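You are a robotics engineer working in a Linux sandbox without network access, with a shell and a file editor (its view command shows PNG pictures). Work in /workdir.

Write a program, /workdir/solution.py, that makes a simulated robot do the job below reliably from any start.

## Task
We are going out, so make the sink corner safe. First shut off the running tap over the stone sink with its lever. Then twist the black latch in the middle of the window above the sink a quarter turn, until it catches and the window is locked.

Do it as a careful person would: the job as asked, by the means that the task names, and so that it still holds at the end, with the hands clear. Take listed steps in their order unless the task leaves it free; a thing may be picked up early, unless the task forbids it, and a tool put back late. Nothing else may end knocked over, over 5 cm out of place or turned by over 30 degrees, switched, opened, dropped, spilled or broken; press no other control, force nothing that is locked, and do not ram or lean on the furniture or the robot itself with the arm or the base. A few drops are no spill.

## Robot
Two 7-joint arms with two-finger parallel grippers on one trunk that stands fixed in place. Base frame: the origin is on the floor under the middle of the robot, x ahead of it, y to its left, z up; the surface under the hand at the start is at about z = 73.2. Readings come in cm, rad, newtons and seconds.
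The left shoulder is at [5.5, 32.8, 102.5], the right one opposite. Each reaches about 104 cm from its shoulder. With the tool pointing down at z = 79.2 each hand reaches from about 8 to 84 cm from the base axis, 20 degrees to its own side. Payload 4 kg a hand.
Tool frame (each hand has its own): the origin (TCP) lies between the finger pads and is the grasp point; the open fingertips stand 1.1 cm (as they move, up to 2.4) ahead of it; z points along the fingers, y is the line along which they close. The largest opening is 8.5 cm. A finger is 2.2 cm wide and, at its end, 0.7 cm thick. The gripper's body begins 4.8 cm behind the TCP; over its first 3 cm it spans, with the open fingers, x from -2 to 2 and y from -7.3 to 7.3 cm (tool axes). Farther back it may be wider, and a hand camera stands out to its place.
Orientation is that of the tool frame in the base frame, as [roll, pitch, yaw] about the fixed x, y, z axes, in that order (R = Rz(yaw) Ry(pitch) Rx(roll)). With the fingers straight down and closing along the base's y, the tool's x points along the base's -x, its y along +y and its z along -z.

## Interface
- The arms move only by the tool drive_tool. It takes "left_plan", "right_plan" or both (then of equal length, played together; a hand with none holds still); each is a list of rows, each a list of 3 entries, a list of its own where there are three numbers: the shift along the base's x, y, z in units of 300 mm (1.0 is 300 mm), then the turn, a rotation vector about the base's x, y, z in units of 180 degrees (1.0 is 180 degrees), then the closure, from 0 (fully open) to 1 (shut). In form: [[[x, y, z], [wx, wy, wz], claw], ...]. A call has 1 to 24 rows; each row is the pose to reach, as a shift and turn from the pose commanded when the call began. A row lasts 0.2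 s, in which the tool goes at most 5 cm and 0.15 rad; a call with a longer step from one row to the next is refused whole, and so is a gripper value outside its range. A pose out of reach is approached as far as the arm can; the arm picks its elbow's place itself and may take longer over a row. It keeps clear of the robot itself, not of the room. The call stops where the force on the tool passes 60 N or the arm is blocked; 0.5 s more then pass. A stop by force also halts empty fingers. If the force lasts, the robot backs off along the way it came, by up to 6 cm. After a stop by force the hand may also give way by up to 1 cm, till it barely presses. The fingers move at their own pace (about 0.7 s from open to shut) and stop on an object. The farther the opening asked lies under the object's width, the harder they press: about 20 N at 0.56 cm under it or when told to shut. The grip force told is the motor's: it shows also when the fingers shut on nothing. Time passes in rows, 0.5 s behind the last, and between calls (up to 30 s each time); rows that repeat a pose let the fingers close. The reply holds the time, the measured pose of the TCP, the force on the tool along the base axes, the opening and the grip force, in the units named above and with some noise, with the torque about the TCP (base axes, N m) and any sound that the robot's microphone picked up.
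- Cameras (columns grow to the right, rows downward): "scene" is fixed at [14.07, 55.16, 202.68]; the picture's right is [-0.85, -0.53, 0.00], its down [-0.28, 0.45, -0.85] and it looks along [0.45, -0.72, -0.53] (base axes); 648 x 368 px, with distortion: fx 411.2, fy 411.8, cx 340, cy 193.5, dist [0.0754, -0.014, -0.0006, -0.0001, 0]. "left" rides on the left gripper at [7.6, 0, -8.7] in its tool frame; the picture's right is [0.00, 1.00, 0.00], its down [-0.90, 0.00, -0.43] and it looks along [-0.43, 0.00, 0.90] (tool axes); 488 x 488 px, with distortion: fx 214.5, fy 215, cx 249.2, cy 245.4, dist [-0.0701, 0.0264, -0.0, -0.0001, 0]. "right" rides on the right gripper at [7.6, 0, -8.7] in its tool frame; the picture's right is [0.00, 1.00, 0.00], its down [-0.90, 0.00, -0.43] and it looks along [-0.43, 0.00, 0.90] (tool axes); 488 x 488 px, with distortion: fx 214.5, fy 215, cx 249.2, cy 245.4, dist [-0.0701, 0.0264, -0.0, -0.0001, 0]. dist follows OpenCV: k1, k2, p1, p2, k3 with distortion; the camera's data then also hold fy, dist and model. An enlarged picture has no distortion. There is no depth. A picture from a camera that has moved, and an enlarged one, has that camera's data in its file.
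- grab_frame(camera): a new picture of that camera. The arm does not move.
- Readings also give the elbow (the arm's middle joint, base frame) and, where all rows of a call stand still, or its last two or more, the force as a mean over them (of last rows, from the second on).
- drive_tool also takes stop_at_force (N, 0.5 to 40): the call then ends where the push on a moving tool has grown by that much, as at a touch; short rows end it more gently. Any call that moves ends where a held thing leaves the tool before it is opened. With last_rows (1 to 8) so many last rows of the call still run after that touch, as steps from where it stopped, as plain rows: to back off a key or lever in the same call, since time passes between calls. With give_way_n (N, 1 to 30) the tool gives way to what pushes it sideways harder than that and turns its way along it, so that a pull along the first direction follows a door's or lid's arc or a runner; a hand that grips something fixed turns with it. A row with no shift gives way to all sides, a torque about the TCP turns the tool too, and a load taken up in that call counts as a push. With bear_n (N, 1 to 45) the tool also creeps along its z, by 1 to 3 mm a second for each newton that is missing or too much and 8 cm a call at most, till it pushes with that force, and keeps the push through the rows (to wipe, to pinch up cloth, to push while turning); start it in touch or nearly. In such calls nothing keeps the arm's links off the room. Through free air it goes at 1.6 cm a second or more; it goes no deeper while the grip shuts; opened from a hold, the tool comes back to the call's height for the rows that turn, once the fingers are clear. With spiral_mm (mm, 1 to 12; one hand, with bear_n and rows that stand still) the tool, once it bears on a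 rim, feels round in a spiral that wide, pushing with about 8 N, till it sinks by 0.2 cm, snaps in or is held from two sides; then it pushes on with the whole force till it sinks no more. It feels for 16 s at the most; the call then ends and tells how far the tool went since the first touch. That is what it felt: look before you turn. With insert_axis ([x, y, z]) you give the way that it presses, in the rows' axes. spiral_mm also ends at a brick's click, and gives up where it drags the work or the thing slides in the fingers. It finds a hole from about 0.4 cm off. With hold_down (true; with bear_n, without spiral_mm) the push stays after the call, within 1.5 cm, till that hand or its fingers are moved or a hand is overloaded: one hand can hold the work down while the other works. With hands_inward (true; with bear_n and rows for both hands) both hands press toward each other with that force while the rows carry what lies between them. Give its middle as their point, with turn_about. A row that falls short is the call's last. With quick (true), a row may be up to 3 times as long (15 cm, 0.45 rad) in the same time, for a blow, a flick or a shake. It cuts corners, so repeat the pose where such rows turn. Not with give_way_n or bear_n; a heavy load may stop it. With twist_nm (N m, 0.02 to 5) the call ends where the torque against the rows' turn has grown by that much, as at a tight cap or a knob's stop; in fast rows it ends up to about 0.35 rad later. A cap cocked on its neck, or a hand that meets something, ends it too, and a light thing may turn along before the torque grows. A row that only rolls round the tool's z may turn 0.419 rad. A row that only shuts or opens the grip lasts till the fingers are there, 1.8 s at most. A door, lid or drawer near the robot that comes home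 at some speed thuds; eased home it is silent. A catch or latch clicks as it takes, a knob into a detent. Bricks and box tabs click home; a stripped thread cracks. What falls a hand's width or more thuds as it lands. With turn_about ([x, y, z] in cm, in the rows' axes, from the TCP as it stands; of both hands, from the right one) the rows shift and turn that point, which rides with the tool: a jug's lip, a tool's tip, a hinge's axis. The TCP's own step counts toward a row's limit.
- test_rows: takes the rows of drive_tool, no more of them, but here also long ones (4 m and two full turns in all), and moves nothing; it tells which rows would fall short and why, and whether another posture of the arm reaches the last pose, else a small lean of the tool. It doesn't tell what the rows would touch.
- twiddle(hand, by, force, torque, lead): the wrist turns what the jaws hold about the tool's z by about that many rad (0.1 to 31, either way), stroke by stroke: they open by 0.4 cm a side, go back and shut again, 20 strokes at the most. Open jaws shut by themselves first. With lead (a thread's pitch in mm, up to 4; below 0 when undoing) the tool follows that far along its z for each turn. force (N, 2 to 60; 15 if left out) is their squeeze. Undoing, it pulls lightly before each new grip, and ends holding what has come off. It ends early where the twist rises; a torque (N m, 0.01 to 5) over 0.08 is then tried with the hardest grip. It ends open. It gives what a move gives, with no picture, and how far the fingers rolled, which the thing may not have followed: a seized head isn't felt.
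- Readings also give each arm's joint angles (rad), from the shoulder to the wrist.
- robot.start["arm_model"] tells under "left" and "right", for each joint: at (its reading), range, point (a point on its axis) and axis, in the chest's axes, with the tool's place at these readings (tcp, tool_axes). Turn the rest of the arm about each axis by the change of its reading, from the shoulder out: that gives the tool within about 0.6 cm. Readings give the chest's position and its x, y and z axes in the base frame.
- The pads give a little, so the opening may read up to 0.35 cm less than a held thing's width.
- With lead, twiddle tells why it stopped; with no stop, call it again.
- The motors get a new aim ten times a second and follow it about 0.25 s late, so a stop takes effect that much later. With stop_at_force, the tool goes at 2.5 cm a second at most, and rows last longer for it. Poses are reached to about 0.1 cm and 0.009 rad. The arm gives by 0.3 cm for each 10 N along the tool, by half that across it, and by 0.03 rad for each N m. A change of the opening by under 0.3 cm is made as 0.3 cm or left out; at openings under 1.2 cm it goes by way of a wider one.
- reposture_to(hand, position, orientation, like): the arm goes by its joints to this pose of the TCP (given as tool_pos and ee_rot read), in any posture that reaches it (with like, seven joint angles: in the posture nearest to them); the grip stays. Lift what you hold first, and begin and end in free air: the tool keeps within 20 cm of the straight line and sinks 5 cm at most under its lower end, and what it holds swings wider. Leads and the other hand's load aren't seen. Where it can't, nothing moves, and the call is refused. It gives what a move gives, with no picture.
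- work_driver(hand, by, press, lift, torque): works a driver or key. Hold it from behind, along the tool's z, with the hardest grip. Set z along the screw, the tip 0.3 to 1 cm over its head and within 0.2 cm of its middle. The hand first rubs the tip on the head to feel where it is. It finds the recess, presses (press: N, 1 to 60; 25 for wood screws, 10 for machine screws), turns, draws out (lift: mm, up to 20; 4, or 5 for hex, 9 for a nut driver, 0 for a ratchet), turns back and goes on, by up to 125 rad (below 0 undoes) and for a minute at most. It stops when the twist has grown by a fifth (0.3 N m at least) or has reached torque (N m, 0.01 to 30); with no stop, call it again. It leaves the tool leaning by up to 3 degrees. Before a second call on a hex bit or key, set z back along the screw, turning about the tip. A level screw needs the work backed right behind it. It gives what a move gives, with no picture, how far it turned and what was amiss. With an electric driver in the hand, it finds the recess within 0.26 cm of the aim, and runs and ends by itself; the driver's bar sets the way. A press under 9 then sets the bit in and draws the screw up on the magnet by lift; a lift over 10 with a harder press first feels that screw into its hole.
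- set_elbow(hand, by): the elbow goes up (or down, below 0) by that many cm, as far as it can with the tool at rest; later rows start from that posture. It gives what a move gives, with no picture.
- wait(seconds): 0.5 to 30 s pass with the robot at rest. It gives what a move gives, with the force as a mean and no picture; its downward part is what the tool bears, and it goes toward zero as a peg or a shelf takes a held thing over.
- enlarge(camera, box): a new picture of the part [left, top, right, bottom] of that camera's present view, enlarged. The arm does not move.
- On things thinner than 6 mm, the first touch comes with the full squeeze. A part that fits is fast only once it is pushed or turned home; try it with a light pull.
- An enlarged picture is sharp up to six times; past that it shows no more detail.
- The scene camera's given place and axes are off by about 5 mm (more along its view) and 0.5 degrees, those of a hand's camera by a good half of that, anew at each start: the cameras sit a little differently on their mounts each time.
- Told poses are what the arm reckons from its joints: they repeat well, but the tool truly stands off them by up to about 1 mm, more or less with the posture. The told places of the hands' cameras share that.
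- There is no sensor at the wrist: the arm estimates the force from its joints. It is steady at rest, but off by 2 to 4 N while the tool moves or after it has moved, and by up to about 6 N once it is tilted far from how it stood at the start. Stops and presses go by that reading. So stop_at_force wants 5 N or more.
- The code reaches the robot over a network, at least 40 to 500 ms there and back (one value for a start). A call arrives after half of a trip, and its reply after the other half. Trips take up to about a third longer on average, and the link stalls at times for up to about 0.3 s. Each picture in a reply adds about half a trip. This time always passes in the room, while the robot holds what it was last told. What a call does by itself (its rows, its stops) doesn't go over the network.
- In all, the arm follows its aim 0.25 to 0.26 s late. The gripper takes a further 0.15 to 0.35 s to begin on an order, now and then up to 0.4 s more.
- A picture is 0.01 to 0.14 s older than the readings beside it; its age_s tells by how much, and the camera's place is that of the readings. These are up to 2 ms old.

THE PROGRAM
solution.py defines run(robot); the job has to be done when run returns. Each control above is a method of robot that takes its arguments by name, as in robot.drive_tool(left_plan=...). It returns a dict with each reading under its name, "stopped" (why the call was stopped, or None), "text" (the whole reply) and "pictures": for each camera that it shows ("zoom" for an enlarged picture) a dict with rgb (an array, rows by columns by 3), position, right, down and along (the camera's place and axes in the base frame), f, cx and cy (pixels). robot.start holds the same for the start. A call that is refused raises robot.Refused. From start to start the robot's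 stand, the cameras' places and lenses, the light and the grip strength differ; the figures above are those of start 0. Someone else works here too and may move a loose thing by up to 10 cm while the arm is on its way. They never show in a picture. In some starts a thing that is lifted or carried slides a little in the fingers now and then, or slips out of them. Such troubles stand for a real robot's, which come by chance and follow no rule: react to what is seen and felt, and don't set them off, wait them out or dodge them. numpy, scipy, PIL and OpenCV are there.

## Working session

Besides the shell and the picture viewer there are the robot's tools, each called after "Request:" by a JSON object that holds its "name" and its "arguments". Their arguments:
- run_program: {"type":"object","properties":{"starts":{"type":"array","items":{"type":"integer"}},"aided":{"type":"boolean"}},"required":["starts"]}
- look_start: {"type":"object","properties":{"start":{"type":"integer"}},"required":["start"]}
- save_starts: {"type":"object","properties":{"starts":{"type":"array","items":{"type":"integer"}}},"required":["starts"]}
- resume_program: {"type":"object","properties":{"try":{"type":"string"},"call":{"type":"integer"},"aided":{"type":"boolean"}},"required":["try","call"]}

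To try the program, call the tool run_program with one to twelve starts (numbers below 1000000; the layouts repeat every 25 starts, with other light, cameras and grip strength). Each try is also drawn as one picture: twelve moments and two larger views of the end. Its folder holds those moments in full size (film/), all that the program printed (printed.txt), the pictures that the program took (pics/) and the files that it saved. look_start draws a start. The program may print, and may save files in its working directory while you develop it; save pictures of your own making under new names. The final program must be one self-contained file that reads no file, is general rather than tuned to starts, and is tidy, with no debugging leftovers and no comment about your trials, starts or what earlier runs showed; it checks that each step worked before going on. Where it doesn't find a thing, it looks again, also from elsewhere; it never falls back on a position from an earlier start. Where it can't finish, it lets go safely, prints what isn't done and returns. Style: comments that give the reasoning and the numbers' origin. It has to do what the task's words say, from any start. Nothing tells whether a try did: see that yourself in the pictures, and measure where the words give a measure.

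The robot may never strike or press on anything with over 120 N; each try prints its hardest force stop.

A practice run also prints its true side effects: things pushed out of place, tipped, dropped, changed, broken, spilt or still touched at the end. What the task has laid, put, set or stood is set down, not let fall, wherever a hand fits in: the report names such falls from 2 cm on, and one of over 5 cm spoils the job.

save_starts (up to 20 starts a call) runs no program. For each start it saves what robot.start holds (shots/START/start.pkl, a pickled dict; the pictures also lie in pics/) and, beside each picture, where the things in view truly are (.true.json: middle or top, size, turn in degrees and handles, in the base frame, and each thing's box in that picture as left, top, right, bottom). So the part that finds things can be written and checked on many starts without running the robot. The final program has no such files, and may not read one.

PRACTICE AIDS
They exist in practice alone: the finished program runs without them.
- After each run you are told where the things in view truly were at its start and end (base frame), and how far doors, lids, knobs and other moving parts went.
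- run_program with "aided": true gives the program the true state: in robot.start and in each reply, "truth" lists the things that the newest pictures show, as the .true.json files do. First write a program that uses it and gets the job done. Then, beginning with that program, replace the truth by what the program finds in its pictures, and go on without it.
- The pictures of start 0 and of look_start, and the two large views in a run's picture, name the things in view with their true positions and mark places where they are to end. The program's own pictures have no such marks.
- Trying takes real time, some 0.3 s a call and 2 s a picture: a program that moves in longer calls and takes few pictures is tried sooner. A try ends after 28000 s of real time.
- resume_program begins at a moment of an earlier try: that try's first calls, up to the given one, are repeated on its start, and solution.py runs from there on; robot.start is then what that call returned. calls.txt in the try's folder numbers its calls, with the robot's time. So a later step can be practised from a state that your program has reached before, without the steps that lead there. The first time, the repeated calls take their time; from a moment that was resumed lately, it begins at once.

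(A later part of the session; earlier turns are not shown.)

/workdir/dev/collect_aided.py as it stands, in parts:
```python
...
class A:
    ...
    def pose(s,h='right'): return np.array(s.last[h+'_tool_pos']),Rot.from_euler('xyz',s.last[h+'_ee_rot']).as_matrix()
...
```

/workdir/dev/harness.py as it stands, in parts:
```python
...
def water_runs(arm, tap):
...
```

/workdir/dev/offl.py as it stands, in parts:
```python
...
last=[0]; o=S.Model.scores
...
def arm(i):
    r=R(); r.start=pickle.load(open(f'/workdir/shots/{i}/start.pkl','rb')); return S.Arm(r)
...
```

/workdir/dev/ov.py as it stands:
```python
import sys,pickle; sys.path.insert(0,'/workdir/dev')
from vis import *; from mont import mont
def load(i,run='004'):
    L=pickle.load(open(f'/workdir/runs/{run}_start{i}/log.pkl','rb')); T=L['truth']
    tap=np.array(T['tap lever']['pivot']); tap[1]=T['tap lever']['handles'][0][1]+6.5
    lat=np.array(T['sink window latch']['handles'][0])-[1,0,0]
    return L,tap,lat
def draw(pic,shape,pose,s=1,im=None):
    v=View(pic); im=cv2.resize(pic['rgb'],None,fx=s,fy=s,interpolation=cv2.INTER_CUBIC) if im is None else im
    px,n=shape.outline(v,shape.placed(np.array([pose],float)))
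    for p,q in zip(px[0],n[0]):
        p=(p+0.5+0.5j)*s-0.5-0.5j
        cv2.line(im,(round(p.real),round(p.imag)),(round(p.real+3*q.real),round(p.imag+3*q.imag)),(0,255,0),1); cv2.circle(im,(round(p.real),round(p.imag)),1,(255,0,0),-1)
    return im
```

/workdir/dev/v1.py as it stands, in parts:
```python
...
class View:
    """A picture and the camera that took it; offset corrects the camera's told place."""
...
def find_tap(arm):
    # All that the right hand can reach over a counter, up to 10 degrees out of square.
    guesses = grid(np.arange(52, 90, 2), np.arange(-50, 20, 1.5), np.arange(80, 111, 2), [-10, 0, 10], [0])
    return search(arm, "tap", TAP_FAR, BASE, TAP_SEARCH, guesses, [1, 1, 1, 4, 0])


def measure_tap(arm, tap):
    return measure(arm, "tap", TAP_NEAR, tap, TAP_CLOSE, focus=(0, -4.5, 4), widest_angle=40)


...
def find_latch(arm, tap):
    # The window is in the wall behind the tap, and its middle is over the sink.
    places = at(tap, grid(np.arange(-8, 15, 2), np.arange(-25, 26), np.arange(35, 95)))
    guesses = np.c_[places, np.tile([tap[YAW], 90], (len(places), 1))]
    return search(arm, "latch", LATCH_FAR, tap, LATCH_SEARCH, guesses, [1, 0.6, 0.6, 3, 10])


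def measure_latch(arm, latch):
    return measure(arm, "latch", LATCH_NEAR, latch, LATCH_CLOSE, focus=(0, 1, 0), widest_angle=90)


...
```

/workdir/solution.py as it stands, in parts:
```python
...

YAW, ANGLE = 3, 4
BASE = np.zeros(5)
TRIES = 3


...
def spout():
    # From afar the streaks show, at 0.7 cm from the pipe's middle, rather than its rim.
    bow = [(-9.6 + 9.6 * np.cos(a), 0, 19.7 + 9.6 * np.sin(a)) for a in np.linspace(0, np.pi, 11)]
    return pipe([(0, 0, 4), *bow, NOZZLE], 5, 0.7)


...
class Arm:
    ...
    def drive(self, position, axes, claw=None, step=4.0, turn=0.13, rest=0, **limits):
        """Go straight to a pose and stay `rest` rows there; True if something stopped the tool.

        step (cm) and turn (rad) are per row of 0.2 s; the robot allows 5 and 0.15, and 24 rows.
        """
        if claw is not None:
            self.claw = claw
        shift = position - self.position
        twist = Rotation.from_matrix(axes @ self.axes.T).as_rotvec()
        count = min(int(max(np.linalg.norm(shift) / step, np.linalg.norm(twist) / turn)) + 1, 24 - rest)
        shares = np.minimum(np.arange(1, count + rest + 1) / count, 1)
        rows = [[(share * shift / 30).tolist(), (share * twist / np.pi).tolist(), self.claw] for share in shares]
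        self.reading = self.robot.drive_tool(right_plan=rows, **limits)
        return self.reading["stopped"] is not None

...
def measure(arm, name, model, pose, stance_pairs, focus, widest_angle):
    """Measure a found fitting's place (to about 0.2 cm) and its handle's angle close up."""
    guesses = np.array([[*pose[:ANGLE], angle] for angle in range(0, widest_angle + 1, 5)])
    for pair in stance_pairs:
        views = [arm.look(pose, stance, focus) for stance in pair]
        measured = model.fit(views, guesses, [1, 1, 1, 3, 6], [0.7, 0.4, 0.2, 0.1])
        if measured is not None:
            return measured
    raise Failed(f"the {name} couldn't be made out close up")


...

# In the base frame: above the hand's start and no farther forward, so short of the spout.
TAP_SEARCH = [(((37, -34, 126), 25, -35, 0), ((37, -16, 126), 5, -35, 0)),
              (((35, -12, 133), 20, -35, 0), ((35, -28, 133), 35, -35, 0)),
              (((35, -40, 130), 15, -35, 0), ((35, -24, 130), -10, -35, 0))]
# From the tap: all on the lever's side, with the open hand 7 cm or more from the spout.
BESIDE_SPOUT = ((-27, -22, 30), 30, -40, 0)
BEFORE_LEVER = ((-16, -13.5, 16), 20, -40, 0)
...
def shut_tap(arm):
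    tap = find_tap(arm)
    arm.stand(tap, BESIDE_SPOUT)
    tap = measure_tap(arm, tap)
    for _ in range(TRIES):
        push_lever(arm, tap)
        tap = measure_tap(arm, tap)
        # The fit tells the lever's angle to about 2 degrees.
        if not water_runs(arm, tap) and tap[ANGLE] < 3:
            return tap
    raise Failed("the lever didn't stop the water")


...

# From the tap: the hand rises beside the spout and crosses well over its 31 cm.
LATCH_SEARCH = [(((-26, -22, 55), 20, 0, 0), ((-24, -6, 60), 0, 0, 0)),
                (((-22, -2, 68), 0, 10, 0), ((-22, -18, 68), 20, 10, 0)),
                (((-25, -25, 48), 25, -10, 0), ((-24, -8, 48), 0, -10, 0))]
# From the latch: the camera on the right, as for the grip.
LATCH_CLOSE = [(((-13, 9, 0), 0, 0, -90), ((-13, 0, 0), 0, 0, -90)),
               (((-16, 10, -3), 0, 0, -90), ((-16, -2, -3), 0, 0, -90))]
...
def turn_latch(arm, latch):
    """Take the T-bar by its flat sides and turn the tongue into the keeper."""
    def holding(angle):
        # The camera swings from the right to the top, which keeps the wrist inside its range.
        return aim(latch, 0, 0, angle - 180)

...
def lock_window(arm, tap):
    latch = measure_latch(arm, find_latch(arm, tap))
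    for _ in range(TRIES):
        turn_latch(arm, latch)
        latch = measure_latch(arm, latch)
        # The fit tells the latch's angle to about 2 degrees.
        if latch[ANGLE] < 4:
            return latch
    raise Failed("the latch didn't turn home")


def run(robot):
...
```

```bash
cd /workdir && cp dev/v1.py solution.py && sed -E 's/ q \[[^]]*\]//' runs/007_start103/log.txt | cut -c1-210; for s in 104 105; do echo == $s; grep -E "FIT|RIDGE|SKIP" runs/007_start$s/log.txt; done
```

```text
FIT FINGERS [-0.27  0.2   0.41  0.    0.  ] 0.55
go [ 37. -34. 126.] err [ 0.04 -0.05  0.04] 0.4 F [-1.0, -0.5, -1.1] [-0.05, -0.22, 0.09] w 8.52 el [-1.0, -17.12, 140.79] 
go [ 37. -16. 126.] err [-0.02  0.08 -0.1 ] 0.6 F [-0.5, -2.9, -0.5] [0.21, -0.25, 0.44] w 8.52 el [-14.11, -7.8, 129.5] 
FIT TAP_FAR [65.41 -7.1  93.75 -0.14  0.  ] 0.5
go [ 35. -12. 133.] err [-0.04  0.    0.08] 0.3 F [-0.7, -1.2, -2.2] [0.15, -0.37, 0.24] w 8.52 el [-14.38, -14.0, 134.01] 
go [ 35. -28. 133.] err [-0.05 -0.02 -0.1 ] 0.7 F [-0.4, 0.3, 0.3] [-0.22, 0.0, -0.11] w 8.52 el [-10.18, -25.5, 140.6] 
FIT TAP_FAR [65.49 -6.85 93.57  0.3   0.  ] 0.48
go [ 35. -40. 130.] err [ 0.06 -0.04  0.05] 0.4 F [-1.0, 2.1, 1.0] [-0.23, 0.13, -0.02] w 8.52 el [-9.2, -23.2, 140.5] 
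go [ 35. -24. 130.] err [ 0.06  0.05 -0.03] 0.5 F [-1.9, 0.5, 0.4] [-0.13, -0.22, 0.17] w 8.52 el [4.29, 2.1, 125.6] 
FIT TAP_FAR [65.78 -6.78 94.    0.16  0.  ] 0.52
go [ 38.84 -28.86 124.  ] err [-0.08  0.07  0.  ] 0.9 F [-1.0, 1.2, 0.7] [-0.23, 0.0, -0.06] w 8.52 el [2.2, -14.49, 140.08] 
go [ 52.83 -25.82 110.  ] err [-0.   -0.05  0.06] 0.2 F [-2.1, 0.0, -0.1] [-0.07, -0.11, 0.03] w 8.52 el [6.81, -38.36, 144.19] 
go [ 49.82 -20.32 110.  ] err [ 0.02 -0.08 -0.07] 0.6 F [-0.7, 0.3, 0.9] [-0.24, -0.16, 0.23] w 8.52 el [0.29, -17.52, 141.19] 
FIT TAP_NEAR [66.1  -6.66 92.92  2.06 21.53] 0.57
go [ 54.84 -27.81 113.  ] err [-0.01  0.07  0.13] 0.5 F [0.4, -0.3, -0.8] [0.02, -0.19, 0.22] w 8.52 el [10.38, -45.11, 142.49] 
go [ 50.82 -20.82 114.  ] err [ 0.03 -0.11 -0.06] 0.5 F [-0.8, 2.6, -0.1] [-0.38, -0.05, -0.21] w 8.52 el [2.2, -25.1, 143.7] 
FIT TAP_NEAR [65.94 -6.77 93.06  1.83 21.17] 0.55
go [ 50.38 -20.77 109.06] err [0.07 0.03 0.02] 0.2 F [-1.0, 2.4, 0.5] [-0.24, -0.11, -0.16] w 8.52 el [0.9, -27.9, 143.9] 
go [ 55.45 -15.45 103.8 ] err [-0.09  0.04 -0.02] 0.1 F [-1.1, 0.7, -2.2] [-0.29, -0.3, 0.15] w 0.0 el [11.11, -31.4, 144.21] 
go [ 59.49 -14.2  101.51] err [ 0.06 -0.03 -0.03] 0.1 F [-1.9, 0.6, 0.7] [-0.26, -0.09, 0.13] w 0.0 el [16.29, -29.11, 143.1] 
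go [ 62.88 -14.09 102.04] err [-0.28 -0.07  0.07] 0.2 F [-6.6, -2.2, 1.7] [-0.3, -0.07, 0.03] w 0.0 el [18.21, -29.5, 142.59] 
SKIPPED (0.12, None)
go [ 55.45 -15.45 103.8 ] err [ 0.21  0.08 -0.1 ] 0.2 F [1.2, 1.2, -0.4] [0.03, -0.01, 0.17] w 0.0 el [11.29, -31.09, 144.21] 
go [ 50.38 -20.77 109.06] err [-0.02  0.02  0.08] 0.1 F [1.8, 2.7, -1.7] [-0.06, 0.16, -0.12] w 8.52 el [0.67, -28.02, 143.91] 
go [ 53.55 -26.18 109.06] err [ 0.01  0.01 -0.05] 0.0 F [0.4, 0.7, 0.0] [-0.25, 0.03, -0.05] w 8.52 el [8.8, -37.59, 144.2] 
go [ 50.38 -20.77 109.06] err [ 0.   -0.09  0.05] 0.5 F [1.1, 0.0, 0.3] [0.0, 0.16, 0.08] w 8.52 el [0.72, -28.51, 144.0] 
FIT TAP_NEAR [65.86 -6.9  93.33 -1.36  4.21] 0.59
go [ 55.62 -28.11 112.06] err [0.02 0.06 0.04] 0.4 F [0.1, -0.2, 1.4] [-0.12, 0.12, 0.15] w 8.52 el [12.52, -41.11, 143.28] 
go [ 51.4  -21.24 113.06] err [ 0.03 -0.04 -0.09] 0.7 F [0.3, 0.4, -0.3] [-0.01, 0.06, 0.05] w 8.52 el [2.99, -31.01, 144.39] 
FIT TAP_NEAR [65.82 -6.92 93.3  -0.05  5.15] 0.56
go [ 38.8  -28.89 123.3 ] err [-0.01  0.09 -0.01] 0.4 F [-0.5, 1.8, -1.1] [-0.22, 0.01, -0.23] w 8.52 el [-6.61, -21.51, 141.01] 
RIDGE -0.019
go [ 49.81 -20.4  109.3 ] err [ 0.02 -0.02  0.08] 0.4 F [-1.3, 0.9, -0.2] [-0.19, -0.19, -0.02] w 8.52 el [-0.31, -27.72, 143.79] 
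go [ 57.27 -15.25 104.57] err [-0.   -0.04 -0.01] 0.6 F [-1.4, 0.2, -0.5] [-0.09, -0.15, 0.06] w 0.0 el [13.5, -35.29, 143.8] 
go [ 61.35 -14.14 102.27] err [ 0.03  0.02 -0.09] 0.3 F [-1.1, -0.5, 0.2] [-0.34, -0.07, 0.03] w 0.0 el [19.29, -35.08, 142.39] 
go [ 62.52 -14.14 102.29] err [-0.04  0.04 -0.05] 0.3 F [-1.9, 0.5, 2.2] [-0.36, 0.06, -0.22] w 0.0 el [19.88, -34.87, 142.1] 
go [ 64.8  -14.14 102.13] err [-1.45 -0.    0.3 ] 0.4 F [-3.8, 0.6, -0.7] [-0.22, -0.26, -0.16] w 0.0 el [20.4, -34.9, 141.99] stopped in row 15 (right hand): the force on the tool change
go [ 57.27 -15.25 104.57] err [ 0.1   0.   -0.14] 0.4 F [-0.9, 0.3, -0.5] [-0.05, -0.01, 0.01] w 0.0 el [13.6, -35.01, 143.81] 
go [ 49.81 -20.4  109.3 ] err [ 0.01 -0.08  0.06] 0.4 F [-1.3, 1.3, -0.5] [-0.19, -0.03, -0.09] w 8.52 el [-0.11, -31.1, 144.11] 
go [ 52.8  -25.91 109.3 ] err [ 0.02  0.06 -0.05] 0.5 F [-0.7, 0.7, -0.7] [-0.2, -0.06, 0.06] w 8.52 el [8.0, -34.53, 144.52] 
go [ 49.81 -20.4  109.3 ] err [-0.07  0.05 -0.03] 0.4 F [-0.7, -0.7, -1.8] [0.18, -0.38, 0.1] w 8.52 el [-0.1, -31.28, 144.1] 
FIT TAP_NEAR [65.83 -6.89 93.41 -2.98 -2.88] 0.58
go [ 37.73 -27.46 123.41] err [-0.05 -0.02  0.11] 0.2 F [-0.8, -0.5, -1.1] [0.11, 0.02, 0.11] w 8.52 el [-11.9, -25.19, 139.79] 
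RIDGE -0.047
go [ 38.72 -27.51 148.41] err [ 0.05 -0.01 -0.07] 0.5 F [0.2, 0.9, -1.4] [-0.21, -0.11, 0.07] w 8.52 el [-16.7, -23.59, 136.6] 
go [ 41.55 -11.64 153.41] err [ 0.09 -0.05  0.04] 0.3 F [-2.0, -1.3, -2.0] [-0.43, -0.19, 0.48] w 8.52 el [6.99, 2.61, 124.89] 
FIT LATCH_FAR [ 67.39  -9.76 158.67  -1.44  87.62] 0.34
go [ 43.76  -7.75 161.41] err [-0.1   0.06 -0.02] 0.3 F [-1.6, 0.6, -2.4] [-0.28, -0.23, 0.13] w 8.52 el [9.6, 1.8, 125.91] 
go [ 42.93 -23.73 161.41] err [ 0.07 -0.02  0.01] 0.8 F [-1.9, 0.3, -2.2] [-0.06, -0.19, -0.02] w 8.52 el [5.5, -9.18, 137.1] 
FIT LATCH_FAR [ 67.4   -9.93 158.81   2.13  88.61] 0.38
go [ 39.57 -30.56 141.41] err [-0.05  0.01 -0.07] 0.3 F [-0.6, 0.3, -0.6] [-0.13, 0.02, 0.13] w 8.52 el [3.41, -12.49, 139.08] 
go [ 41.45 -13.64 141.41] err [0.03 0.03 0.06] 0.7 F [-3.8, 1.1, -1.7] [-0.31, -0.3, 0.09] w 8.52 el [7.1, 5.01, 120.62] 
FIT LATCH_FAR [ 66.98  -9.79 158.62  -2.61  88.31] 0.32
go [ 54.4   -0.2  158.62] err [ 0.01 -0.06 -0.  ] 0.6 F [-0.5, 0.2, -0.6] [-0.46, -0.08, 0.18] w 8.52 el [15.7, -1.41, 128.5] 
go [ 53.99  -9.19 158.62] err [-0.09  0.09 -0.05] 0.6 F [0.7, 1.1, -2.1] [-0.3, -0.31, 0.16] w 8.52 el [15.5, -1.6, 128.82] 
FIT LATCH_NEAR [ 67.54 -10.05 158.97   1.34  88.53] 0.43
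go [ 51.45   0.93 155.62] err [ 0.02 -0.13  0.1 ] 0.7 F [-2.0, -0.2, -0.9] [-0.24, 0.0, 0.34] w 8.52 el [13.8, 1.79, 124.8] 
go [ 50.9  -11.05 155.62] err [ 0.11  0.14 -0.08] 0.5 F [-1.3, 0.9, -1.9] [-0.34, -0.3, 0.1] w 8.52 el [13.6, 0.72, 126.6] 
FIT LATCH_NEAR [ 67.37 -10.06 158.99   0.57  88.02] 0.43
go [ 54.37 -10.19 158.99] err [-0.11 -0.09  0.01] 0.7 F [-0.1, -0.9, -1.5] [-0.3, -0.24, 0.2] w 4.72 el [15.1, -2.4, 129.81] 
go [ 60.37 -10.13 158.99] err [0.12 0.   0.06] 0.3 F [-3.2, 0.7, -2.0] [-0.4, -0.19, 0.15] w 4.72 el [19.19, -4.02, 130.01] 
go [ 66.17 -10.08 158.99] err [-0.09 -0.05 -0.04] 0.3 F [-2.2, 1.6, -1.1] [-0.38, -0.06, 0.03] w 4.72 el [22.81, -6.31, 130.4] 
go [ 66.08 -10.13 158.95] err [-0.01  0.01  0.05] 0.3 F [-1.8, 0.3, 0.5] [-0.32, -0.28, 0.19] w 1.6 el [22.81, -6.31, 130.4] 
go [ 66.17 -10.08 158.99] err [-0.1   0.01  0.08] 0.0 F [-2.9, 0.7, 1.1] [-0.25, -0.16, 0.14] w 1.6 el [23.71, -6.59, 130.01] 
SKIPPED (None, 0.02)
go [ 66.07 -10.07 159.07] err [ 0.07  0.03 -0.06] 0.2 F [-1.8, 1.2, -0.4] [-0.25, -0.01, 0.01] w 4.68 el [23.81, -6.5, 130.0] 
go [ 54.14 -10.13 159.03] err [ 0.04  0.08 -0.08] 0.2 F [-0.3, 1.1, -0.7] [-0.18, -0.09, 0.14] w 4.68 el [16.39, -2.3, 129.29] 
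go [ 54.28  -1.19 158.99] err [-0.   -0.05 -0.01] 0.3 F [-3.1, 0.1, -0.8] [-0.31, 0.0, 0.14] w 8.52 el [15.19, -1.39, 128.7] 
go [ 54.37 -10.19 158.99] err [ 0.04 -0.01 -0.05] 0.2 F [0.3, 2.0, -0.9] [-0.26, -0.06, 0.04] w 8.52 el [15.7, -2.31, 129.6] 
FIT LATCH_NEAR [ 67.55 -10.08 158.95   1.91  38.68] 0.4
go [ 51.27  -0.22 155.99] err [-0.05 -0.05  0.01] 0.3 F [-1.8, 2.3, -1.0] [-0.23, -0.07, -0.11] w 8.52 el [13.39, 1.62, 125.3] 
go [ 51.39 -12.22 155.99] err [0.04 0.04 0.05] 0.5 F [-2.5, -0.1, -0.9] [-0.34, -0.08, 0.18] w 8.52 el [13.68, -0.4, 127.99] 
FIT LATCH_NEAR [ 67.37 -10.06 158.99   1.18  38.44] 0.39
go [ 54.37 -10.32 158.99] err [ 0.02 -0.02 -0.02] 0.1 F [-2.1, 1.4, -1.7] [-0.37, -0.19, 0.05] w 4.72 el [16.5, -2.5, 129.5] 
go [ 60.37 -10.2  158.99] err [-0.03 -0.06  0.  ] 0.2 F [-3.3, 0.4, -0.8] [-0.4, -0.1, -0.01] w 4.72 el [20.39, -4.22, 129.61] 
go [ 66.17 -10.08 158.99] err [0.02 0.08 0.06] 0.1 F [0.6, 0.6, -0.5] [-0.34, 0.07, 0.18] w 4.72 el [23.91, -6.6, 129.9] 
go [ 66.19 -10.   159.05] err [ 0.01 -0.03 -0.04] 0.1 F [0.5, -0.6, 0.2] [-0.28, 0.27, 0.12] w 1.6 el [23.91, -6.6, 129.9] 
go [ 66.17 -10.08 158.99] err [-0.06  0.06  0.05] 0.2 F [-0.9, 3.0, 1.4] [-0.05, 0.27, -0.36] w 1.6 el [24.31, -6.79, 129.79] 
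go [ 66.17 -10.08 158.99] err [ 0.01  0.05 -0.02] 0.9 F [-2.5, 3.8, 1.1] [0.39, 0.17, -0.45] w 1.8 el [24.9, -7.0, 129.59] 
go [ 66.18 -10.03 158.97] err [ 0.02 -0.06 -0.03] 1.2 F [-1.7, 1.7, -0.2] [-0.28, 0.09, -0.29] w 4.68 el [24.9, -6.8, 129.51] 
go [ 54.2  -10.42 158.91] err [-0.02 -0.03 -0.02] 0.1 F [0.6, 0.1, -0.7] [-0.22, -0.12, 0.16] w 4.68 el [18.1, -2.58, 129.01] 
go [ 54.19  -1.33 158.99] err [ 0.    0.01 -0.02] 0.1 F [-2.1, -0.4, -1.2] [-0.3, -0.13, 0.25] w 8.52 el [15.4, -1.29, 128.59] 
go [ 54.37 -10.32 158.99] err [0.01 0.03 0.  ] 0.3 F [-0.7, 2.2, -1.0] [-0.19, -0.02, -0.26] w 8.52 el [15.91, -2.61, 129.8] 
FIT LATCH_NEAR [ 67.31 -10.09 158.99   0.81   1.31] 0.34
go [ 42.36 -13.44 153.99] err [-0.02  0.01  0.02] 0.3 F [0.0, 1.3, -0.9] [-0.2, -0.01, 0.22] w 8.52 el [8.89, 1.4, 126.62] 
== 104
FIT FINGERS [-0.23  0.04  1.16  0.    0.  ] 0.54
FIT TAP_FAR [ 65.83 -17.18  94.05   1.25   0.  ] 0.53
FIT TAP_FAR [ 65.75 -17.18  92.86  -0.24   0.  ] 0.55
FIT TAP_FAR [ 66.07 -16.98  93.51   0.56   0.  ] 0.48
FIT TAP_NEAR [ 66.24 -17.07  92.86   1.74  21.95] 0.56
FIT TAP_NEAR [ 66.27 -17.01  92.79   0.76  20.87] 0.56
SKIPPED (0.12, None)
FIT TAP_NEAR [ 66.18 -17.15  93.05  -1.56   3.09] 0.57
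FIT TAP_NEAR [ 66.18 -17.08  92.86   0.42   4.87] 0.55
RIDGE 0.098
FIT TAP_NEAR [ 66.17 -17.14  93.    -0.6   -0.5 ] 0.57
RIDGE -0.03
FIT LATCH_FAR [ 67.88 -19.98 158.7   -3.45  90.18] 0.35
FIT LATCH_FAR [ 67.25 -20.2  158.61  -1.59  90.35] 0.4
FIT LATCH_FAR [ 67.48 -20.18 158.64  -2.93  88.39] 0.31
FIT LATCH_NEAR [ 67.73 -20.26 159.01   1.3   89.48] 0.45
FIT LATCH_NEAR [ 67.54 -20.31 159.05   0.67  89.  ] 0.44
SKIPPED (None, 0.02)
FIT LATCH_NEAR [ 67.61 -20.29 159.     1.03  39.07] 0.41
FIT LATCH_NEAR [ 67.58 -20.31 159.03   1.02  38.49] 0.41
FIT LATCH_NEAR [ 67.52 -20.3  159.04   0.54   1.36] 0.35
== 105
FIT FINGERS [ 0.19 -0.1  -0.21  0.    0.  ] 0.54
FIT TAP_FAR [ 65.37 -12.13  93.65   0.54   0.  ] 0.51
FIT TAP_FAR [ 66.61 -11.3   93.05   1.33   0.  ] 0.54
FIT TAP_FAR [ 65.75 -12.16  93.15  -0.14   0.  ] 0.49
FIT TAP_NEAR [ 66.39 -11.72  92.68   3.65  24.01] 0.57
FIT TAP_NEAR [ 66.13 -11.85  92.96   2.04  21.03] 0.58
SKIPPED (0.12, None)
FIT TAP_NEAR [ 66.11 -11.97  93.33  -2.2    2.98] 0.58
FIT TAP_NEAR [ 66.07 -11.94  93.23  -0.06   4.5 ] 0.55
RIDGE -0.034
FIT TAP_NEAR [ 66.12 -11.96  93.23  -1.18  -1.2 ] 0.58
RIDGE -0.033
FIT LATCH_FAR [ 67.55 -14.83 158.88  -2.29  89.49] 0.37
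FIT LATCH_FAR [ 67.39 -15.01 158.84  -0.33  89.1 ] 0.4
FIT LATCH_FAR [ 67.51 -14.95 158.76  -1.41  89.12] 0.31
FIT LATCH_NEAR [ 67.64 -15.01 159.03   2.22  88.76] 0.44
FIT LATCH_NEAR [ 67.61 -14.95 159.06   2.04  88.89] 0.45
SKIPPED (None, 0.02)
FIT LATCH_NEAR [ 67.56 -14.99 159.02   1.91  38.52] 0.41
FIT LATCH_NEAR [ 67.56 -14.96 159.05   1.27  38.19] 0.4
FIT LATCH_NEAR [ 67.46 -14.99 159.06   1.26   1.22] 0.34
```

```bash
cd /workdir && cat > dev/degr.py <<'EOF'
import sys; sys.path.insert(0,'/workdir/dev')
from offl import *
import cv2
for m in (S.TAP_FAR,S.TAP_NEAR,S.LATCH_FAR,S.LATCH_NEAR): m.least_score=-1
rng=np.random.default_rng(1)
def deg(pic,blur,noise,gain,z):
    im=pic['rgb'].astype(np.float32)*gain
    if blur: im=cv2.GaussianBlur(im,(0,0),blur)
    im=im+noise*rng.normal(size=im.shape[:2])[...,None]
    return dict(pic,rgb=np.clip(im,0,255).astype(np.uint8))
DATA={i:(load(i),arm(i)) for i in (1,3,5,7,9,11)}
for name,cfg in dict(plain=(0,0,1),blur=(1.0,0,1),noise=(0,8,1),dark=(0,2,0.45),bright=(0,0,1.45),all=(0.8,5,0.6)).items():
    Z={}; W=[]
    for i,((L,tap,lat),a) in DATA.items():
        lat=lat+[1,0,0]; q=[]
        a.look=lambda *x:S.View(deg(L[q[0]],*cfg,'z' in q.pop(0)),a.camera_offset)
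        def rec(k,f,keys,true):
            q[:]=keys; p=f(); e=p-true; Z.setdefault(k,[]).append([np.linalg.norm(e[:3]),abs(e[4]),last[0]]); return p
        p=rec('tapfar',lambda:S.find_tap(a),'AB',[*tap,0,0])
        p=rec('tap',lambda:S.measure_tap(a,p),['Cz','Dz'],[*tap,0,20])
        q[:]=['S','S2']; W.append((S.water_runs(a,p),S.water_runs(a,p))==(True,False))
        p=rec('tap2',lambda:S.measure_tap(a,p),['C2z','D2z'],[*tap,0,0])
        l=rec('latfar',lambda:S.find_latch(a,p),'GH',[*lat,0,90])
        l=rec('lat',lambda:S.measure_latch(a,l),['Jz','Kz'],[*lat,0,90])
        l=rec('lat2',lambda:S.measure_latch(a,l),['Oz','J2z'],[*lat,0,0])
        if name=='plain':
            for d in ([0,-10,0],[0,0,9],[6,-5,4],[0,5,0]):
                rec('tapX',lambda:S.measure_tap(a,p+[*d,0,0]),['Cz','Dz'],[*tap,0,20])
                rec('latX',lambda:S.measure_latch(a,l+[*d,0,0]),['Jz','Kz'],[*lat,0,90])
    print(name,all(W),' | '.join(f'{k} {np.max(E,0)[0]:.2f} {np.max(E,0)[1]:.1f} s{np.min(E,0)[2]:.2f}' for k,E in Z.items() if 'X' not in k))
    for k in Z:
        if 'X' in k: print('   ',k,sorted(round(float(e[2]),2) for e in Z[k] if e[0]>1.5))
EOF
time python3 dev/degr.py
```

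```text
plain True tapfar 1.04 0.0 s0.46 | tap 0.68 3.3 s0.53 | tap2 0.55 2.5 s0.55 | latfar 0.91 2.2 s0.33 | lat 0.39 1.0 s0.41 | lat2 0.44 1.3 s0.29
    tapX [0.23, 0.24, 0.27, 0.29, 0.29, 0.3, 0.3, 0.32, 0.32, 0.33, 0.33, 0.34, 0.34, 0.38, 0.41, 0.42]
    latX [0.1, 0.11, 0.11, 0.11, 0.11, 0.11, 0.11, 0.12, 0.12, 0.12, 0.12, 0.12, 0.12, 0.12, 0.13, 0.13, 0.13, 0.13, 0.23, 0.24]
blur True tapfar 1.18 0.0 s0.41 | tap 0.73 4.2 s0.48 | tap2 0.49 2.8 s0.50 | latfar 0.97 1.7 s0.31 | lat 0.37 0.9 s0.41 | lat2 0.37 1.1 s0.30
noise True tapfar 1.12 0.0 s0.46 | tap 0.63 3.0 s0.51 | tap2 0.49 2.0 s0.53 | latfar 0.81 2.4 s0.33 | lat 0.42 1.1 s0.42 | lat2 0.49 0.9 s0.29
dark True tapfar 1.02 0.0 s0.45 | tap 0.65 3.2 s0.48 | tap2 0.50 2.4 s0.51 | latfar 0.98 2.3 s0.33 | lat 0.45 1.0 s0.43 | lat2 0.36 0.7 s0.29
bright True tapfar 0.91 0.0 s0.40 | tap 0.87 5.1 s0.51 | tap2 0.48 3.0 s0.54 | latfar 0.99 1.7 s0.33 | lat 0.38 1.1 s0.42 | lat2 0.45 0.9 s0.29
all True tapfar 1.01 0.0 s0.40 | tap 0.63 3.5 s0.45 | tap2 0.50 2.7 s0.48 | latfar 1.00 1.2 s0.32 | lat 0.58 1.1 s0.41 | lat2 0.51 1.1 s0.29
real	1m27.587s
user	1m23.407s
sys	0m4.489s
```

```bash
cd /workdir && python3 - <<'EOF'
s=open('solution.py').read()
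def rep(a,b):
    global s
    assert s.count(a)==1,a
    s=s.replace(a,b)
rep("""        if measured is not None:
            return measured
""","""        # The find from afar is good to about 1 cm: a fit 3 cm from it has caught on something else.
        if measured is not None and np.linalg.norm(measured[:3] - pose[:3]) < 3:
            return measured
""")
rep("(to about 0.2 cm)","(to about 0.3 cm)")
rep("""# In the base frame: above the hand's start and no farther forward, so short of the spout.
""","""# In the base frame: no farther forward than the resting hand and well above it, in free air.
""")
rep("""# From the tap: all on the lever's side, with the open hand 7 cm or more from the spout.
""","""# Relative to the tap: all on the lever's side, with the open hand 7 cm or more from the spout.
""")
rep("""# From the tap: the hand rises beside the spout and crosses well over its 31 cm.
""","""# Relative to the tap: the hand rises beside the spout and crosses well over its top, 31 cm up.
""")
rep("""# From the latch: the camera on the right, as for the grip.
""","""# Relative to the latch: the camera on the right, as for the grip, sees it head-on and aslant.
""")
rep("""        # The fit tells the lever's angle to about 2 degrees.
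""","""        # Shut is upright, and the fit tells the lever's angle to about 2 degrees.
""")
rep("""        # The fit tells the latch's angle to about 2 degrees.
""","""        # The fit tells the angle to about 2 degrees; at 4 the tongue lies wholly behind the keeper.
""")
rep("""YAW, ANGLE = 3, 4
BASE = np.zeros(5)
TRIES = 3
""","""YAW, ANGLE = 3, 4  # places in a pose
BASE = np.zeros(5)  # the base frame as a pose
ATTEMPTS = 3  # at each handle, measuring it anew each time
""")
s=s.replace("range(TRIES)","range(ATTEMPTS)")
rep("""        rows = [[(share * shift / 30)""","""        # A row's units are 30 cm and half a turn.
        rows = [[(share * shift / 30)""")
rep("""    def holding(angle):
        # The camera swings from the right to the top, which keeps the wrist inside its range.
""","""    def holding(angle):
        # The camera swings from the right to the top, which keeps the wrist inside its range.
""")
open('solution.py','w').write(s)
EOF
cp solution.py dev/v2.py
cat > dev/mock.py <<'EOF'
import sys,pickle; sys.path.insert(0,'/workdir')
import numpy as np, solution as S
from scipy.spatial.transform import Rotation as Rot
class Robot:
    class Refused(Exception): pass
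    def __init__(s,mode):
        s.start=pickle.load(open('/workdir/shots/3/start.pkl','rb')); s.r=dict(s.start); s.mode=mode; s.n=0
    def drive_tool(s,right_plan,**k):
        s.n+=1
        if s.mode=='refuse' and s.n==2: raise s.Refused('step too long')
        d,w,c=right_plan[-1]; s.r=dict(s.r)
        s.r['right_tool_pos']=list(np.array(s.r['right_tool_pos'])+30*np.array(d))
        s.r['right_ee_rot']=(Rot.from_rotvec(np.pi*np.array(w))*Rot.from_euler('xyz',s.r['right_ee_rot'])).as_euler('xyz')
        s.r['stopped']='blocked' if s.mode=='block' and s.n==2 else None
        return s.r
    def grab_frame(s,camera):
        p=dict(s.start['pictures']['right']); p['rgb']=np.full_like(p['rgb'],120); return {'pictures':{'right':p}}
for m in ('blank','block','refuse'):
    r=Robot(m); S.run(r); print('   ',m,r.n,'moves')
EOF
python3 dev/mock.py; awk 'length>120' solution.py; python3 -m pyflakes solution.py 2>/dev/null
```

```text
Not done: shut the tap, lock the window, draw the hand back (the tap wasn't found).
    blank 6 moves
Not done: shut the tap, lock the window, draw the hand back (the arm was stopped on its way: blocked).
    block 3 moves
Not done: shut the tap, lock the window, draw the hand back (step too long).
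    refuse 2 moves
```

Request:
{"name": "run_program", "arguments": {"starts": [211,342,473,604,735,866,997,1128,1259,1390,1521,1652]}}

```text
start 211: the program ran to its end; ended at 79 s after 51 calls; force stops 0; side effects: none; picture: runs/008_start211/film.png
truly, at the start (base frame, cm): tap lever middle [65.3, -18.0, 95.0], turned to 20.0 degrees (shut 0.0, open 40.0); sink window latch middle [69.1, -14.9, 160.2], turned to 90.0 degrees (shut 0.0, open 90.0); mixer tap spout middle [58.2, -12.0, 115.2], turned to 0.0 degrees (shut 0.0, open 60.0); sponge middle [66.5, -46.0, 89.8]
truly, at the end (base frame, cm): tap lever middle [66.0, -18.0, 95.1], turned to -0.0 degrees (shut 0.0, open 40.0); sink window latch middle [69.1, -13.8, 158.9], turned to 0.1 degrees (shut 0.0, open 90.0); sink window lower locking rod middle [71.4, -13.5, 150.6], slid to 0.0 (shut -0.1, open 2.8); mixer tap spout middle [58.2, -12.0, 115.2], turned to -0.0 degrees (shut 0.0, open 60.0)
truly, parts that move: tap lever turns from 0 (shut) to 40 (open) degrees: 20 at the start, -0 to 20 on the way, -0 at the end; sink window latch turns from 0 (shut) to 90 (open) degrees: 90 at the start, 0 to 90 on the way, 0.1 at the end; mixer tap spout turns from 0 (shut) to 60 (open) degrees: 0 at the start, 0 to 0 on the way, -0 at the end; sink window lower locking rod slides from -1 (shut) to 28 (open) mm: 26 at the start, 0 to 26 on the way, 0 at the end
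Done: the tap is shut and the window is locked.

start 342: the program ran to its end; ended at 75 s after 51 calls; force stops 0; side effects: none; picture: runs/008_start342/film.png
truly, at the start (base frame, cm): tap lever middle [65.3, -23.0, 95.0], turned to 20.0 degrees (shut 0.0, open 40.0); sink window latch middle [69.1, -19.9, 160.2], turned to 90.0 degrees (shut 0.0, open 90.0); mixer tap spout middle [58.2, -17.0, 115.2], turned to 0.0 degrees (shut 0.0, open 60.0); sponge middle [66.5, -51.0, 89.8]
truly, at the end (base frame, cm): tap lever middle [66.0, -23.0, 95.1], turned to -0.0 degrees (shut 0.0, open 40.0); sink window latch middle [69.1, -18.8, 158.9], turned to 0.0 degrees (shut 0.0, open 90.0); sink window lower locking rod middle [71.4, -18.5, 150.6], slid to 0.0 (shut -0.1, open 2.8); mixer tap spout middle [58.2, -17.0, 115.2], turned to 0.0 degrees (shut 0.0, open 60.0)
truly, parts that move: tap lever turns from 0 (shut) to 40 (open) degrees: 20 at the start, -0 to 20 on the way, -0 at the end; sink window latch turns from 0 (shut) to 90 (open) degrees: 90 at the start, -0 to 90 on the way, 0 at the end; mixer tap spout turns from 0 (shut) to 60 (open) degrees: 0 at the start, 0 to 0 on the way, 0 at the end; sink window lower locking rod slides from -1 (shut) to 28 (open) mm: 26 at the start, -0 to 26 on the way, 0 at the end
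Done: the tap is shut and the window is locked.

start 473: the program ran to its end; ended at 73 s after 51 calls; force stops 0; side effects: none; picture: runs/008_start473/film.png
truly, at the start (base frame, cm): tap lever middle [65.3, -18.0, 95.0], turned to 20.0 degrees (shut 0.0, open 40.0); sink window latch middle [69.1, -14.9, 160.2], turned to 90.0 degrees (shut 0.0, open 90.0); mixer tap spout middle [58.2, -12.0, 115.2], turned to 0.0 degrees (shut 0.0, open 60.0); sponge middle [66.5, -46.0, 89.8]
truly, at the end (base frame, cm): tap lever middle [66.0, -18.0, 95.1], turned to -0.0 degrees (shut 0.0, open 40.0); sink window latch middle [69.1, -13.8, 158.9], turned to 0.0 degrees (shut 0.0, open 90.0); sink window lower locking rod middle [71.4, -13.5, 150.6], slid to 0.0 (shut -0.1, open 2.8); mixer tap spout middle [58.2, -12.0, 115.2], turned to 0.0 degrees (shut 0.0, open 60.0)
truly, parts that move: tap lever turns from 0 (shut) to 40 (open) degrees: 20 at the start, -0 to 20 on the way, -0 at the end; sink window latch turns from 0 (shut) to 90 (open) degrees: 90 at the start, -0 to 90 on the way, 0 at the end; mixer tap spout turns from 0 (shut) to 60 (open) degrees: 0 at the start, 0 to 0 on the way, 0 at the end; sink window lower locking rod slides from -1 (shut) to 28 (open) mm: 26 at the start, -0 to 26 on the way, 0 at the end
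Done: the tap is shut and the window is locked.

start 604: the program ran to its end; ended at 86 s after 51 calls; force stops 0; side effects: none; picture: runs/008_start604/film.png
truly, at the start (base frame, cm): tap lever middle [65.3, -23.0, 95.0], turned to 20.0 degrees (shut 0.0, open 40.0); sink window latch middle [69.1, -19.9, 160.2], turned to 90.0 degrees (shut 0.0, open 90.0); mixer tap spout middle [58.2, -17.0, 115.2], turned to 0.0 degrees (shut 0.0, open 60.0); sponge middle [66.5, -51.0, 89.8]
truly, at the end (base frame, cm): tap lever middle [66.0, -23.0, 95.1], turned to -0.0 degrees (shut 0.0, open 40.0); sink window latch middle [69.1, -18.8, 158.9], turned to 0.1 degrees (shut 0.0, open 90.0); sink window lower locking rod middle [71.4, -18.5, 150.6], slid to 0.0 (shut -0.1, open 2.8); mixer tap spout middle [58.2, -17.0, 115.2], turned to 0.0 degrees (shut 0.0, open 60.0)
truly, parts that move: tap lever turns from 0 (shut) to 40 (open) degrees: 20 at the start, -0 to 20 on the way, -0 at the end; sink window latch turns from 0 (shut) to 90 (open) degrees: 90 at the start, 0.1 to 90 on the way, 0.1 at the end; mixer tap spout turns from 0 (shut) to 60 (open) degrees: 0 at the start, 0 to 0 on the way, 0 at the end; sink window lower locking rod slides from -1 (shut) to 28 (open) mm: 26 at the start, 0 to 26 on the way, 0 at the end
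Done: the tap is shut and the window is locked.

start 735: the program ran to its end; ended at 77 s after 51 calls; force stops 0; side effects: none; picture: runs/008_start735/film.png
truly, at the start (base frame, cm): tap lever middle [65.3, -23.0, 95.0], turned to 20.0 degrees (shut 0.0, open 40.0); sink window latch middle [69.1, -19.9, 160.2], turned to 90.0 degrees (shut 0.0, open 90.0); mixer tap spout middle [58.2, -17.0, 115.2], turned to 0.0 degrees (shut 0.0, open 60.0); sponge middle [66.5, -51.0, 89.8]
truly, at the end (base frame, cm): tap lever middle [66.0, -23.0, 95.1], turned to -0.0 degrees (shut 0.0, open 40.0); sink window latch middle [69.1, -18.8, 158.9], turned to 0.0 degrees (shut 0.0, open 90.0); sink window lower locking rod middle [71.4, -18.5, 150.6], slid to 0.0 (shut -0.1, open 2.8); mixer tap spout middle [58.2, -17.0, 115.2], turned to 0.0 degrees (shut 0.0, open 60.0)
truly, parts that move: tap lever turns from 0 (shut) to 40 (open) degrees: 20 at the start, -0 to 20 on the way, -0 at the end; sink window latch turns from 0 (shut) to 90 (open) degrees: 90 at the start, 0 to 90 on the way, 0 at the end; mixer tap spout turns from 0 (shut) to 60 (open) degrees: 0 at the start, 0 to 0 on the way, 0 at the end; sink window lower locking rod slides from -1 (shut) to 28 (open) mm: 26 at the start, 0 to 26 on the way, 0 at the end
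Done: the tap is shut and the window is locked.

start 866: the program ran to its end; ended at 79 s after 51 calls; force stops 0; side effects: none; picture: runs/008_start866/film.png
truly, at the start (base frame, cm): tap lever middle [65.3, -18.0, 95.0], turned to 20.0 degrees (shut 0.0, open 40.0); sink window latch middle [69.1, -14.9, 160.2], turned to 90.0 degrees (shut 0.0, open 90.0); mixer tap spout middle [58.2, -12.0, 115.2], turned to 0.0 degrees (shut 0.0, open 60.0); sponge middle [66.5, -46.0, 89.8]
truly, at the end (base frame, cm): tap lever middle [66.0, -18.0, 95.1], turned to -0.0 degrees (shut 0.0, open 40.0); sink window latch middle [69.1, -13.8, 158.9], turned to 0.1 degrees (shut 0.0, open 90.0); sink window lower locking rod middle [71.4, -13.5, 150.6], slid to 0.0 (shut -0.1, open 2.8); mixer tap spout middle [58.2, -12.0, 115.2], turned to 0.0 degrees (shut 0.0, open 60.0)
truly, parts that move: tap lever turns from 0 (shut) to 40 (open) degrees: 20 at the start, -0 to 20 on the way, -0 at the end; sink window latch turns from 0 (shut) to 90 (open) degrees: 90 at the start, -0 to 90 on the way, 0.1 at the end; mixer tap spout turns from 0 (shut) to 60 (open) degrees: 0 at the start, 0 to 0 on the way, 0 at the end; sink window lower locking rod slides from -1 (shut) to 28 (open) mm: 26 at the start, -0 to 26 on the way, 0 at the end
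Done: the tap is shut and the window is locked.

start 997: the program ran to its end; ended at 73 s after 51 calls; force stops 0; side effects: none; picture: runs/008_start997/film.png
truly, at the start (base frame, cm): tap lever middle [65.3, -18.0, 95.0], turned to 20.0 degrees (shut 0.0, open 40.0); sink window latch middle [69.1, -14.9, 160.2], turned to 90.0 degrees (shut 0.0, open 90.0); mixer tap spout middle [58.2, -12.0, 115.2], turned to 0.0 degrees (shut 0.0, open 60.0); sponge middle [66.5, -46.0, 89.8]
truly, at the end (base frame, cm): tap lever middle [66.0, -18.0, 95.1], turned to -0.0 degrees (shut 0.0, open 40.0); sink window latch middle [69.1, -13.8, 158.9], turned to 0.1 degrees (shut 0.0, open 90.0); sink window lower locking rod middle [71.4, -13.5, 150.6], slid to 0.0 (shut -0.1, open 2.8); mixer tap spout middle [58.2, -12.0, 115.2], turned to -0.0 degrees (shut 0.0, open 60.0)
truly, parts that move: tap lever turns from 0 (shut) to 40 (open) degrees: 20 at the start, -0 to 20 on the way, -0 at the end; sink window latch turns from 0 (shut) to 90 (open) degrees: 90 at the start, 0.1 to 90 on the way, 0.1 at the end; mixer tap spout turns from 0 (shut) to 60 (open) degrees: 0 at the start, 0 to 0 on the way, -0 at the end; sink window lower locking rod slides from -1 (shut) to 28 (open) mm: 26 at the start, 0 to 26 on the way, 0 at the end
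Done: the tap is shut and the window is locked.

start 1128: the program ran to its end; ended at 89 s after 51 calls; force stops 0; side effects: none; picture: runs/008_start1128/film.png
truly, at the start (base frame, cm): tap lever middle [65.3, -13.0, 95.0], turned to 20.0 degrees (shut 0.0, open 40.0); sink window latch middle [69.1, -9.9, 160.2], turned to 90.0 degrees (shut 0.0, open 90.0); mixer tap spout middle [58.2, -7.0, 115.2], turned to 0.0 degrees (shut 0.0, open 60.0); sponge middle [66.5, -41.0, 89.8]
truly, at the end (base frame, cm): tap lever middle [66.0, -13.0, 95.1], turned to -0.0 degrees (shut 0.0, open 40.0); sink window latch middle [69.1, -8.8, 158.9], turned to 0.1 degrees (shut 0.0, open 90.0); sink window lower locking rod middle [71.4, -8.5, 150.6], slid to 0.0 (shut -0.1, open 2.8); mixer tap spout middle [58.2, -7.0, 115.2], turned to -0.0 degrees (shut 0.0, open 60.0)
truly, parts that move: tap lever turns from 0 (shut) to 40 (open) degrees: 20 at the start, -0 to 20 on the way, -0 at the end; sink window latch turns from 0 (shut) to 90 (open) degrees: 90 at the start, 0 to 90 on the way, 0.1 at the end; mixer tap spout turns from 0 (shut) to 60 (open) degrees: 0 at the start, 0 to 0 on the way, -0 at the end; sink window lower locking rod slides from -1 (shut) to 28 (open) mm: 26 at the start, 0 to 26 on the way, 0 at the end
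Done: the tap is shut and the window is locked.

start 1259: the program ran to its end; ended at 85 s after 51 calls; force stops 0; side effects: none; picture: runs/008_start1259/film.png
truly, at the start (base frame, cm): tap lever middle [65.3, -13.0, 95.0], turned to 20.0 degrees (shut 0.0, open 40.0); sink window latch middle [69.1, -9.9, 160.2], turned to 90.0 degrees (shut 0.0, open 90.0); mixer tap spout middle [58.2, -7.0, 115.2], turned to 0.0 degrees (shut 0.0, open 60.0); sponge middle [66.5, -41.0, 89.8]
truly, at the end (base frame, cm): tap lever middle [66.0, -13.0, 95.1], turned to -0.0 degrees (shut 0.0, open 40.0); sink window latch middle [69.1, -8.8, 158.9], turned to 0.1 degrees (shut 0.0, open 90.0); sink window lower locking rod middle [71.4, -8.5, 150.6], slid to 0.0 (shut -0.1, open 2.8); mixer tap spout middle [58.2, -7.0, 115.2], turned to 0.0 degrees (shut 0.0, open 60.0)
truly, parts that move: tap lever turns from 0 (shut) to 40 (open) degrees: 20 at the start, -0 to 20 on the way, -0 at the end; sink window latch turns from 0 (shut) to 90 (open) degrees: 90 at the start, -0 to 90 on the way, 0.1 at the end; mixer tap spout turns from 0 (shut) to 60 (open) degrees: 0 at the start, 0 to 0 on the way, 0 at the end; sink window lower locking rod slides from -1 (shut) to 28 (open) mm: 26 at the start, -0 to 26 on the way, 0 at the end
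Done: the tap is shut and the window is locked.

start 1390: the program ran to its end; ended at 75 s after 51 calls; force stops 0; side effects: none; picture: runs/008_start1390/film.png
truly, at the start (base frame, cm): tap lever middle [65.3, -23.0, 95.0], turned to 20.0 degrees (shut 0.0, open 40.0); sink window latch middle [69.1, -19.9, 160.2], turned to 90.0 degrees (shut 0.0, open 90.0); mixer tap spout middle [58.2, -17.0, 115.2], turned to 0.0 degrees (shut 0.0, open 60.0); sponge middle [66.5, -51.0, 89.8]
truly, at the end (base frame, cm): tap lever middle [66.0, -23.0, 95.1], turned to -0.0 degrees (shut 0.0, open 40.0); sink window latch middle [69.1, -18.8, 158.9], turned to 0.0 degrees (shut 0.0, open 90.0); sink window lower locking rod middle [71.4, -18.5, 150.6], slid to 0.0 (shut -0.1, open 2.8); mixer tap spout middle [58.2, -17.0, 115.2], turned to -0.0 degrees (shut 0.0, open 60.0)
truly, parts that move: tap lever turns from 0 (shut) to 40 (open) degrees: 20 at the start, -0 to 20 on the way, -0 at the end; sink window latch turns from 0 (shut) to 90 (open) degrees: 90 at the start, -0 to 90 on the way, 0 at the end; mixer tap spout turns from 0 (shut) to 60 (open) degrees: 0 at the start, 0 to 0 on the way, -0 at the end; sink window lower locking rod slides from -1 (shut) to 28 (open) mm: 26 at the start, -0 to 26 on the way, 0 at the end
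Done: the tap is shut and the window is locked.

start 1521: the program ran to its end; ended at 75 s after 51 calls; force stops 0; side effects: none; picture: runs/008_start1521/film.png
truly, at the start (base frame, cm): tap lever middle [65.3, -18.0, 95.0], turned to 20.0 degrees (shut 0.0, open 40.0); sink window latch middle [69.1, -14.9, 160.2], turned to 90.0 degrees (shut 0.0, open 90.0); mixer tap spout middle [58.2, -12.0, 115.2], turned to 0.0 degrees (shut 0.0, open 60.0); sponge middle [66.5, -46.0, 89.8]
truly, at the end (base frame, cm): tap lever middle [66.0, -18.0, 95.1], turned to -0.0 degrees (shut 0.0, open 40.0); sink window latch middle [69.1, -13.8, 158.9], turned to 0.1 degrees (shut 0.0, open 90.0); sink window lower locking rod middle [71.4, -13.5, 150.6], slid to 0.0 (shut -0.1, open 2.8); mixer tap spout middle [58.2, -12.0, 115.2], turned to 0.0 degrees (shut 0.0, open 60.0)
truly, parts that move: tap lever turns from 0 (shut) to 40 (open) degrees: 20 at the start, -0 to 20 on the way, -0 at the end; sink window latch turns from 0 (shut) to 90 (open) degrees: 90 at the start, -0 to 90 on the way, 0.1 at the end; mixer tap spout turns from 0 (shut) to 60 (open) degrees: 0 at the start, 0 to 0 on the way, 0 at the end; sink window lower locking rod slides from -1 (shut) to 28 (open) mm: 26 at the start, -0 to 26 on the way, 0 at the end
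Done: the tap is shut and the window is locked.

start 1652: the program ran to its end; ended at 78 s after 51 calls; force stops 0; side effects: none; picture: runs/008_start1652/film.png
truly, at the start (base frame, cm): tap lever middle [65.3, -18.0, 95.0], turned to 20.0 degrees (shut 0.0, open 40.0); sink window latch middle [69.1, -14.9, 160.2], turned to 90.0 degrees (shut 0.0, open 90.0); mixer tap spout middle [58.2, -12.0, 115.2], turned to 0.0 degrees (shut 0.0, open 60.0); sponge middle [66.5, -46.0, 89.8]
truly, at the end (base frame, cm): tap lever middle [66.0, -18.0, 95.1], turned to -0.0 degrees (shut 0.0, open 40.0); sink window latch middle [69.1, -13.8, 158.9], turned to 0.0 degrees (shut 0.0, open 90.0); sink window lower locking rod middle [71.4, -13.5, 150.6], slid to 0.0 (shut -0.1, open 2.8); mixer tap spout middle [58.2, -12.0, 115.2], turned to -0.0 degrees (shut 0.0, open 60.0)
truly, parts that move: tap lever turns from 0 (shut) to 40 (open) degrees: 20 at the start, -0 to 20 on the way, -0 at the end; sink window latch turns from 0 (shut) to 90 (open) degrees: 90 at the start, -0 to 90 on the way, 0 at the end; mixer tap spout turns from 0 (shut) to 60 (open) degrees: 0 at the start, 0 to 0 on the way, -0 at the end; sink window lower locking rod slides from -1 (shut) to 28 (open) mm: 26 at the start, -0 to 26 on the way, 0 at the end
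Done: the tap is shut and the window is locked.
```

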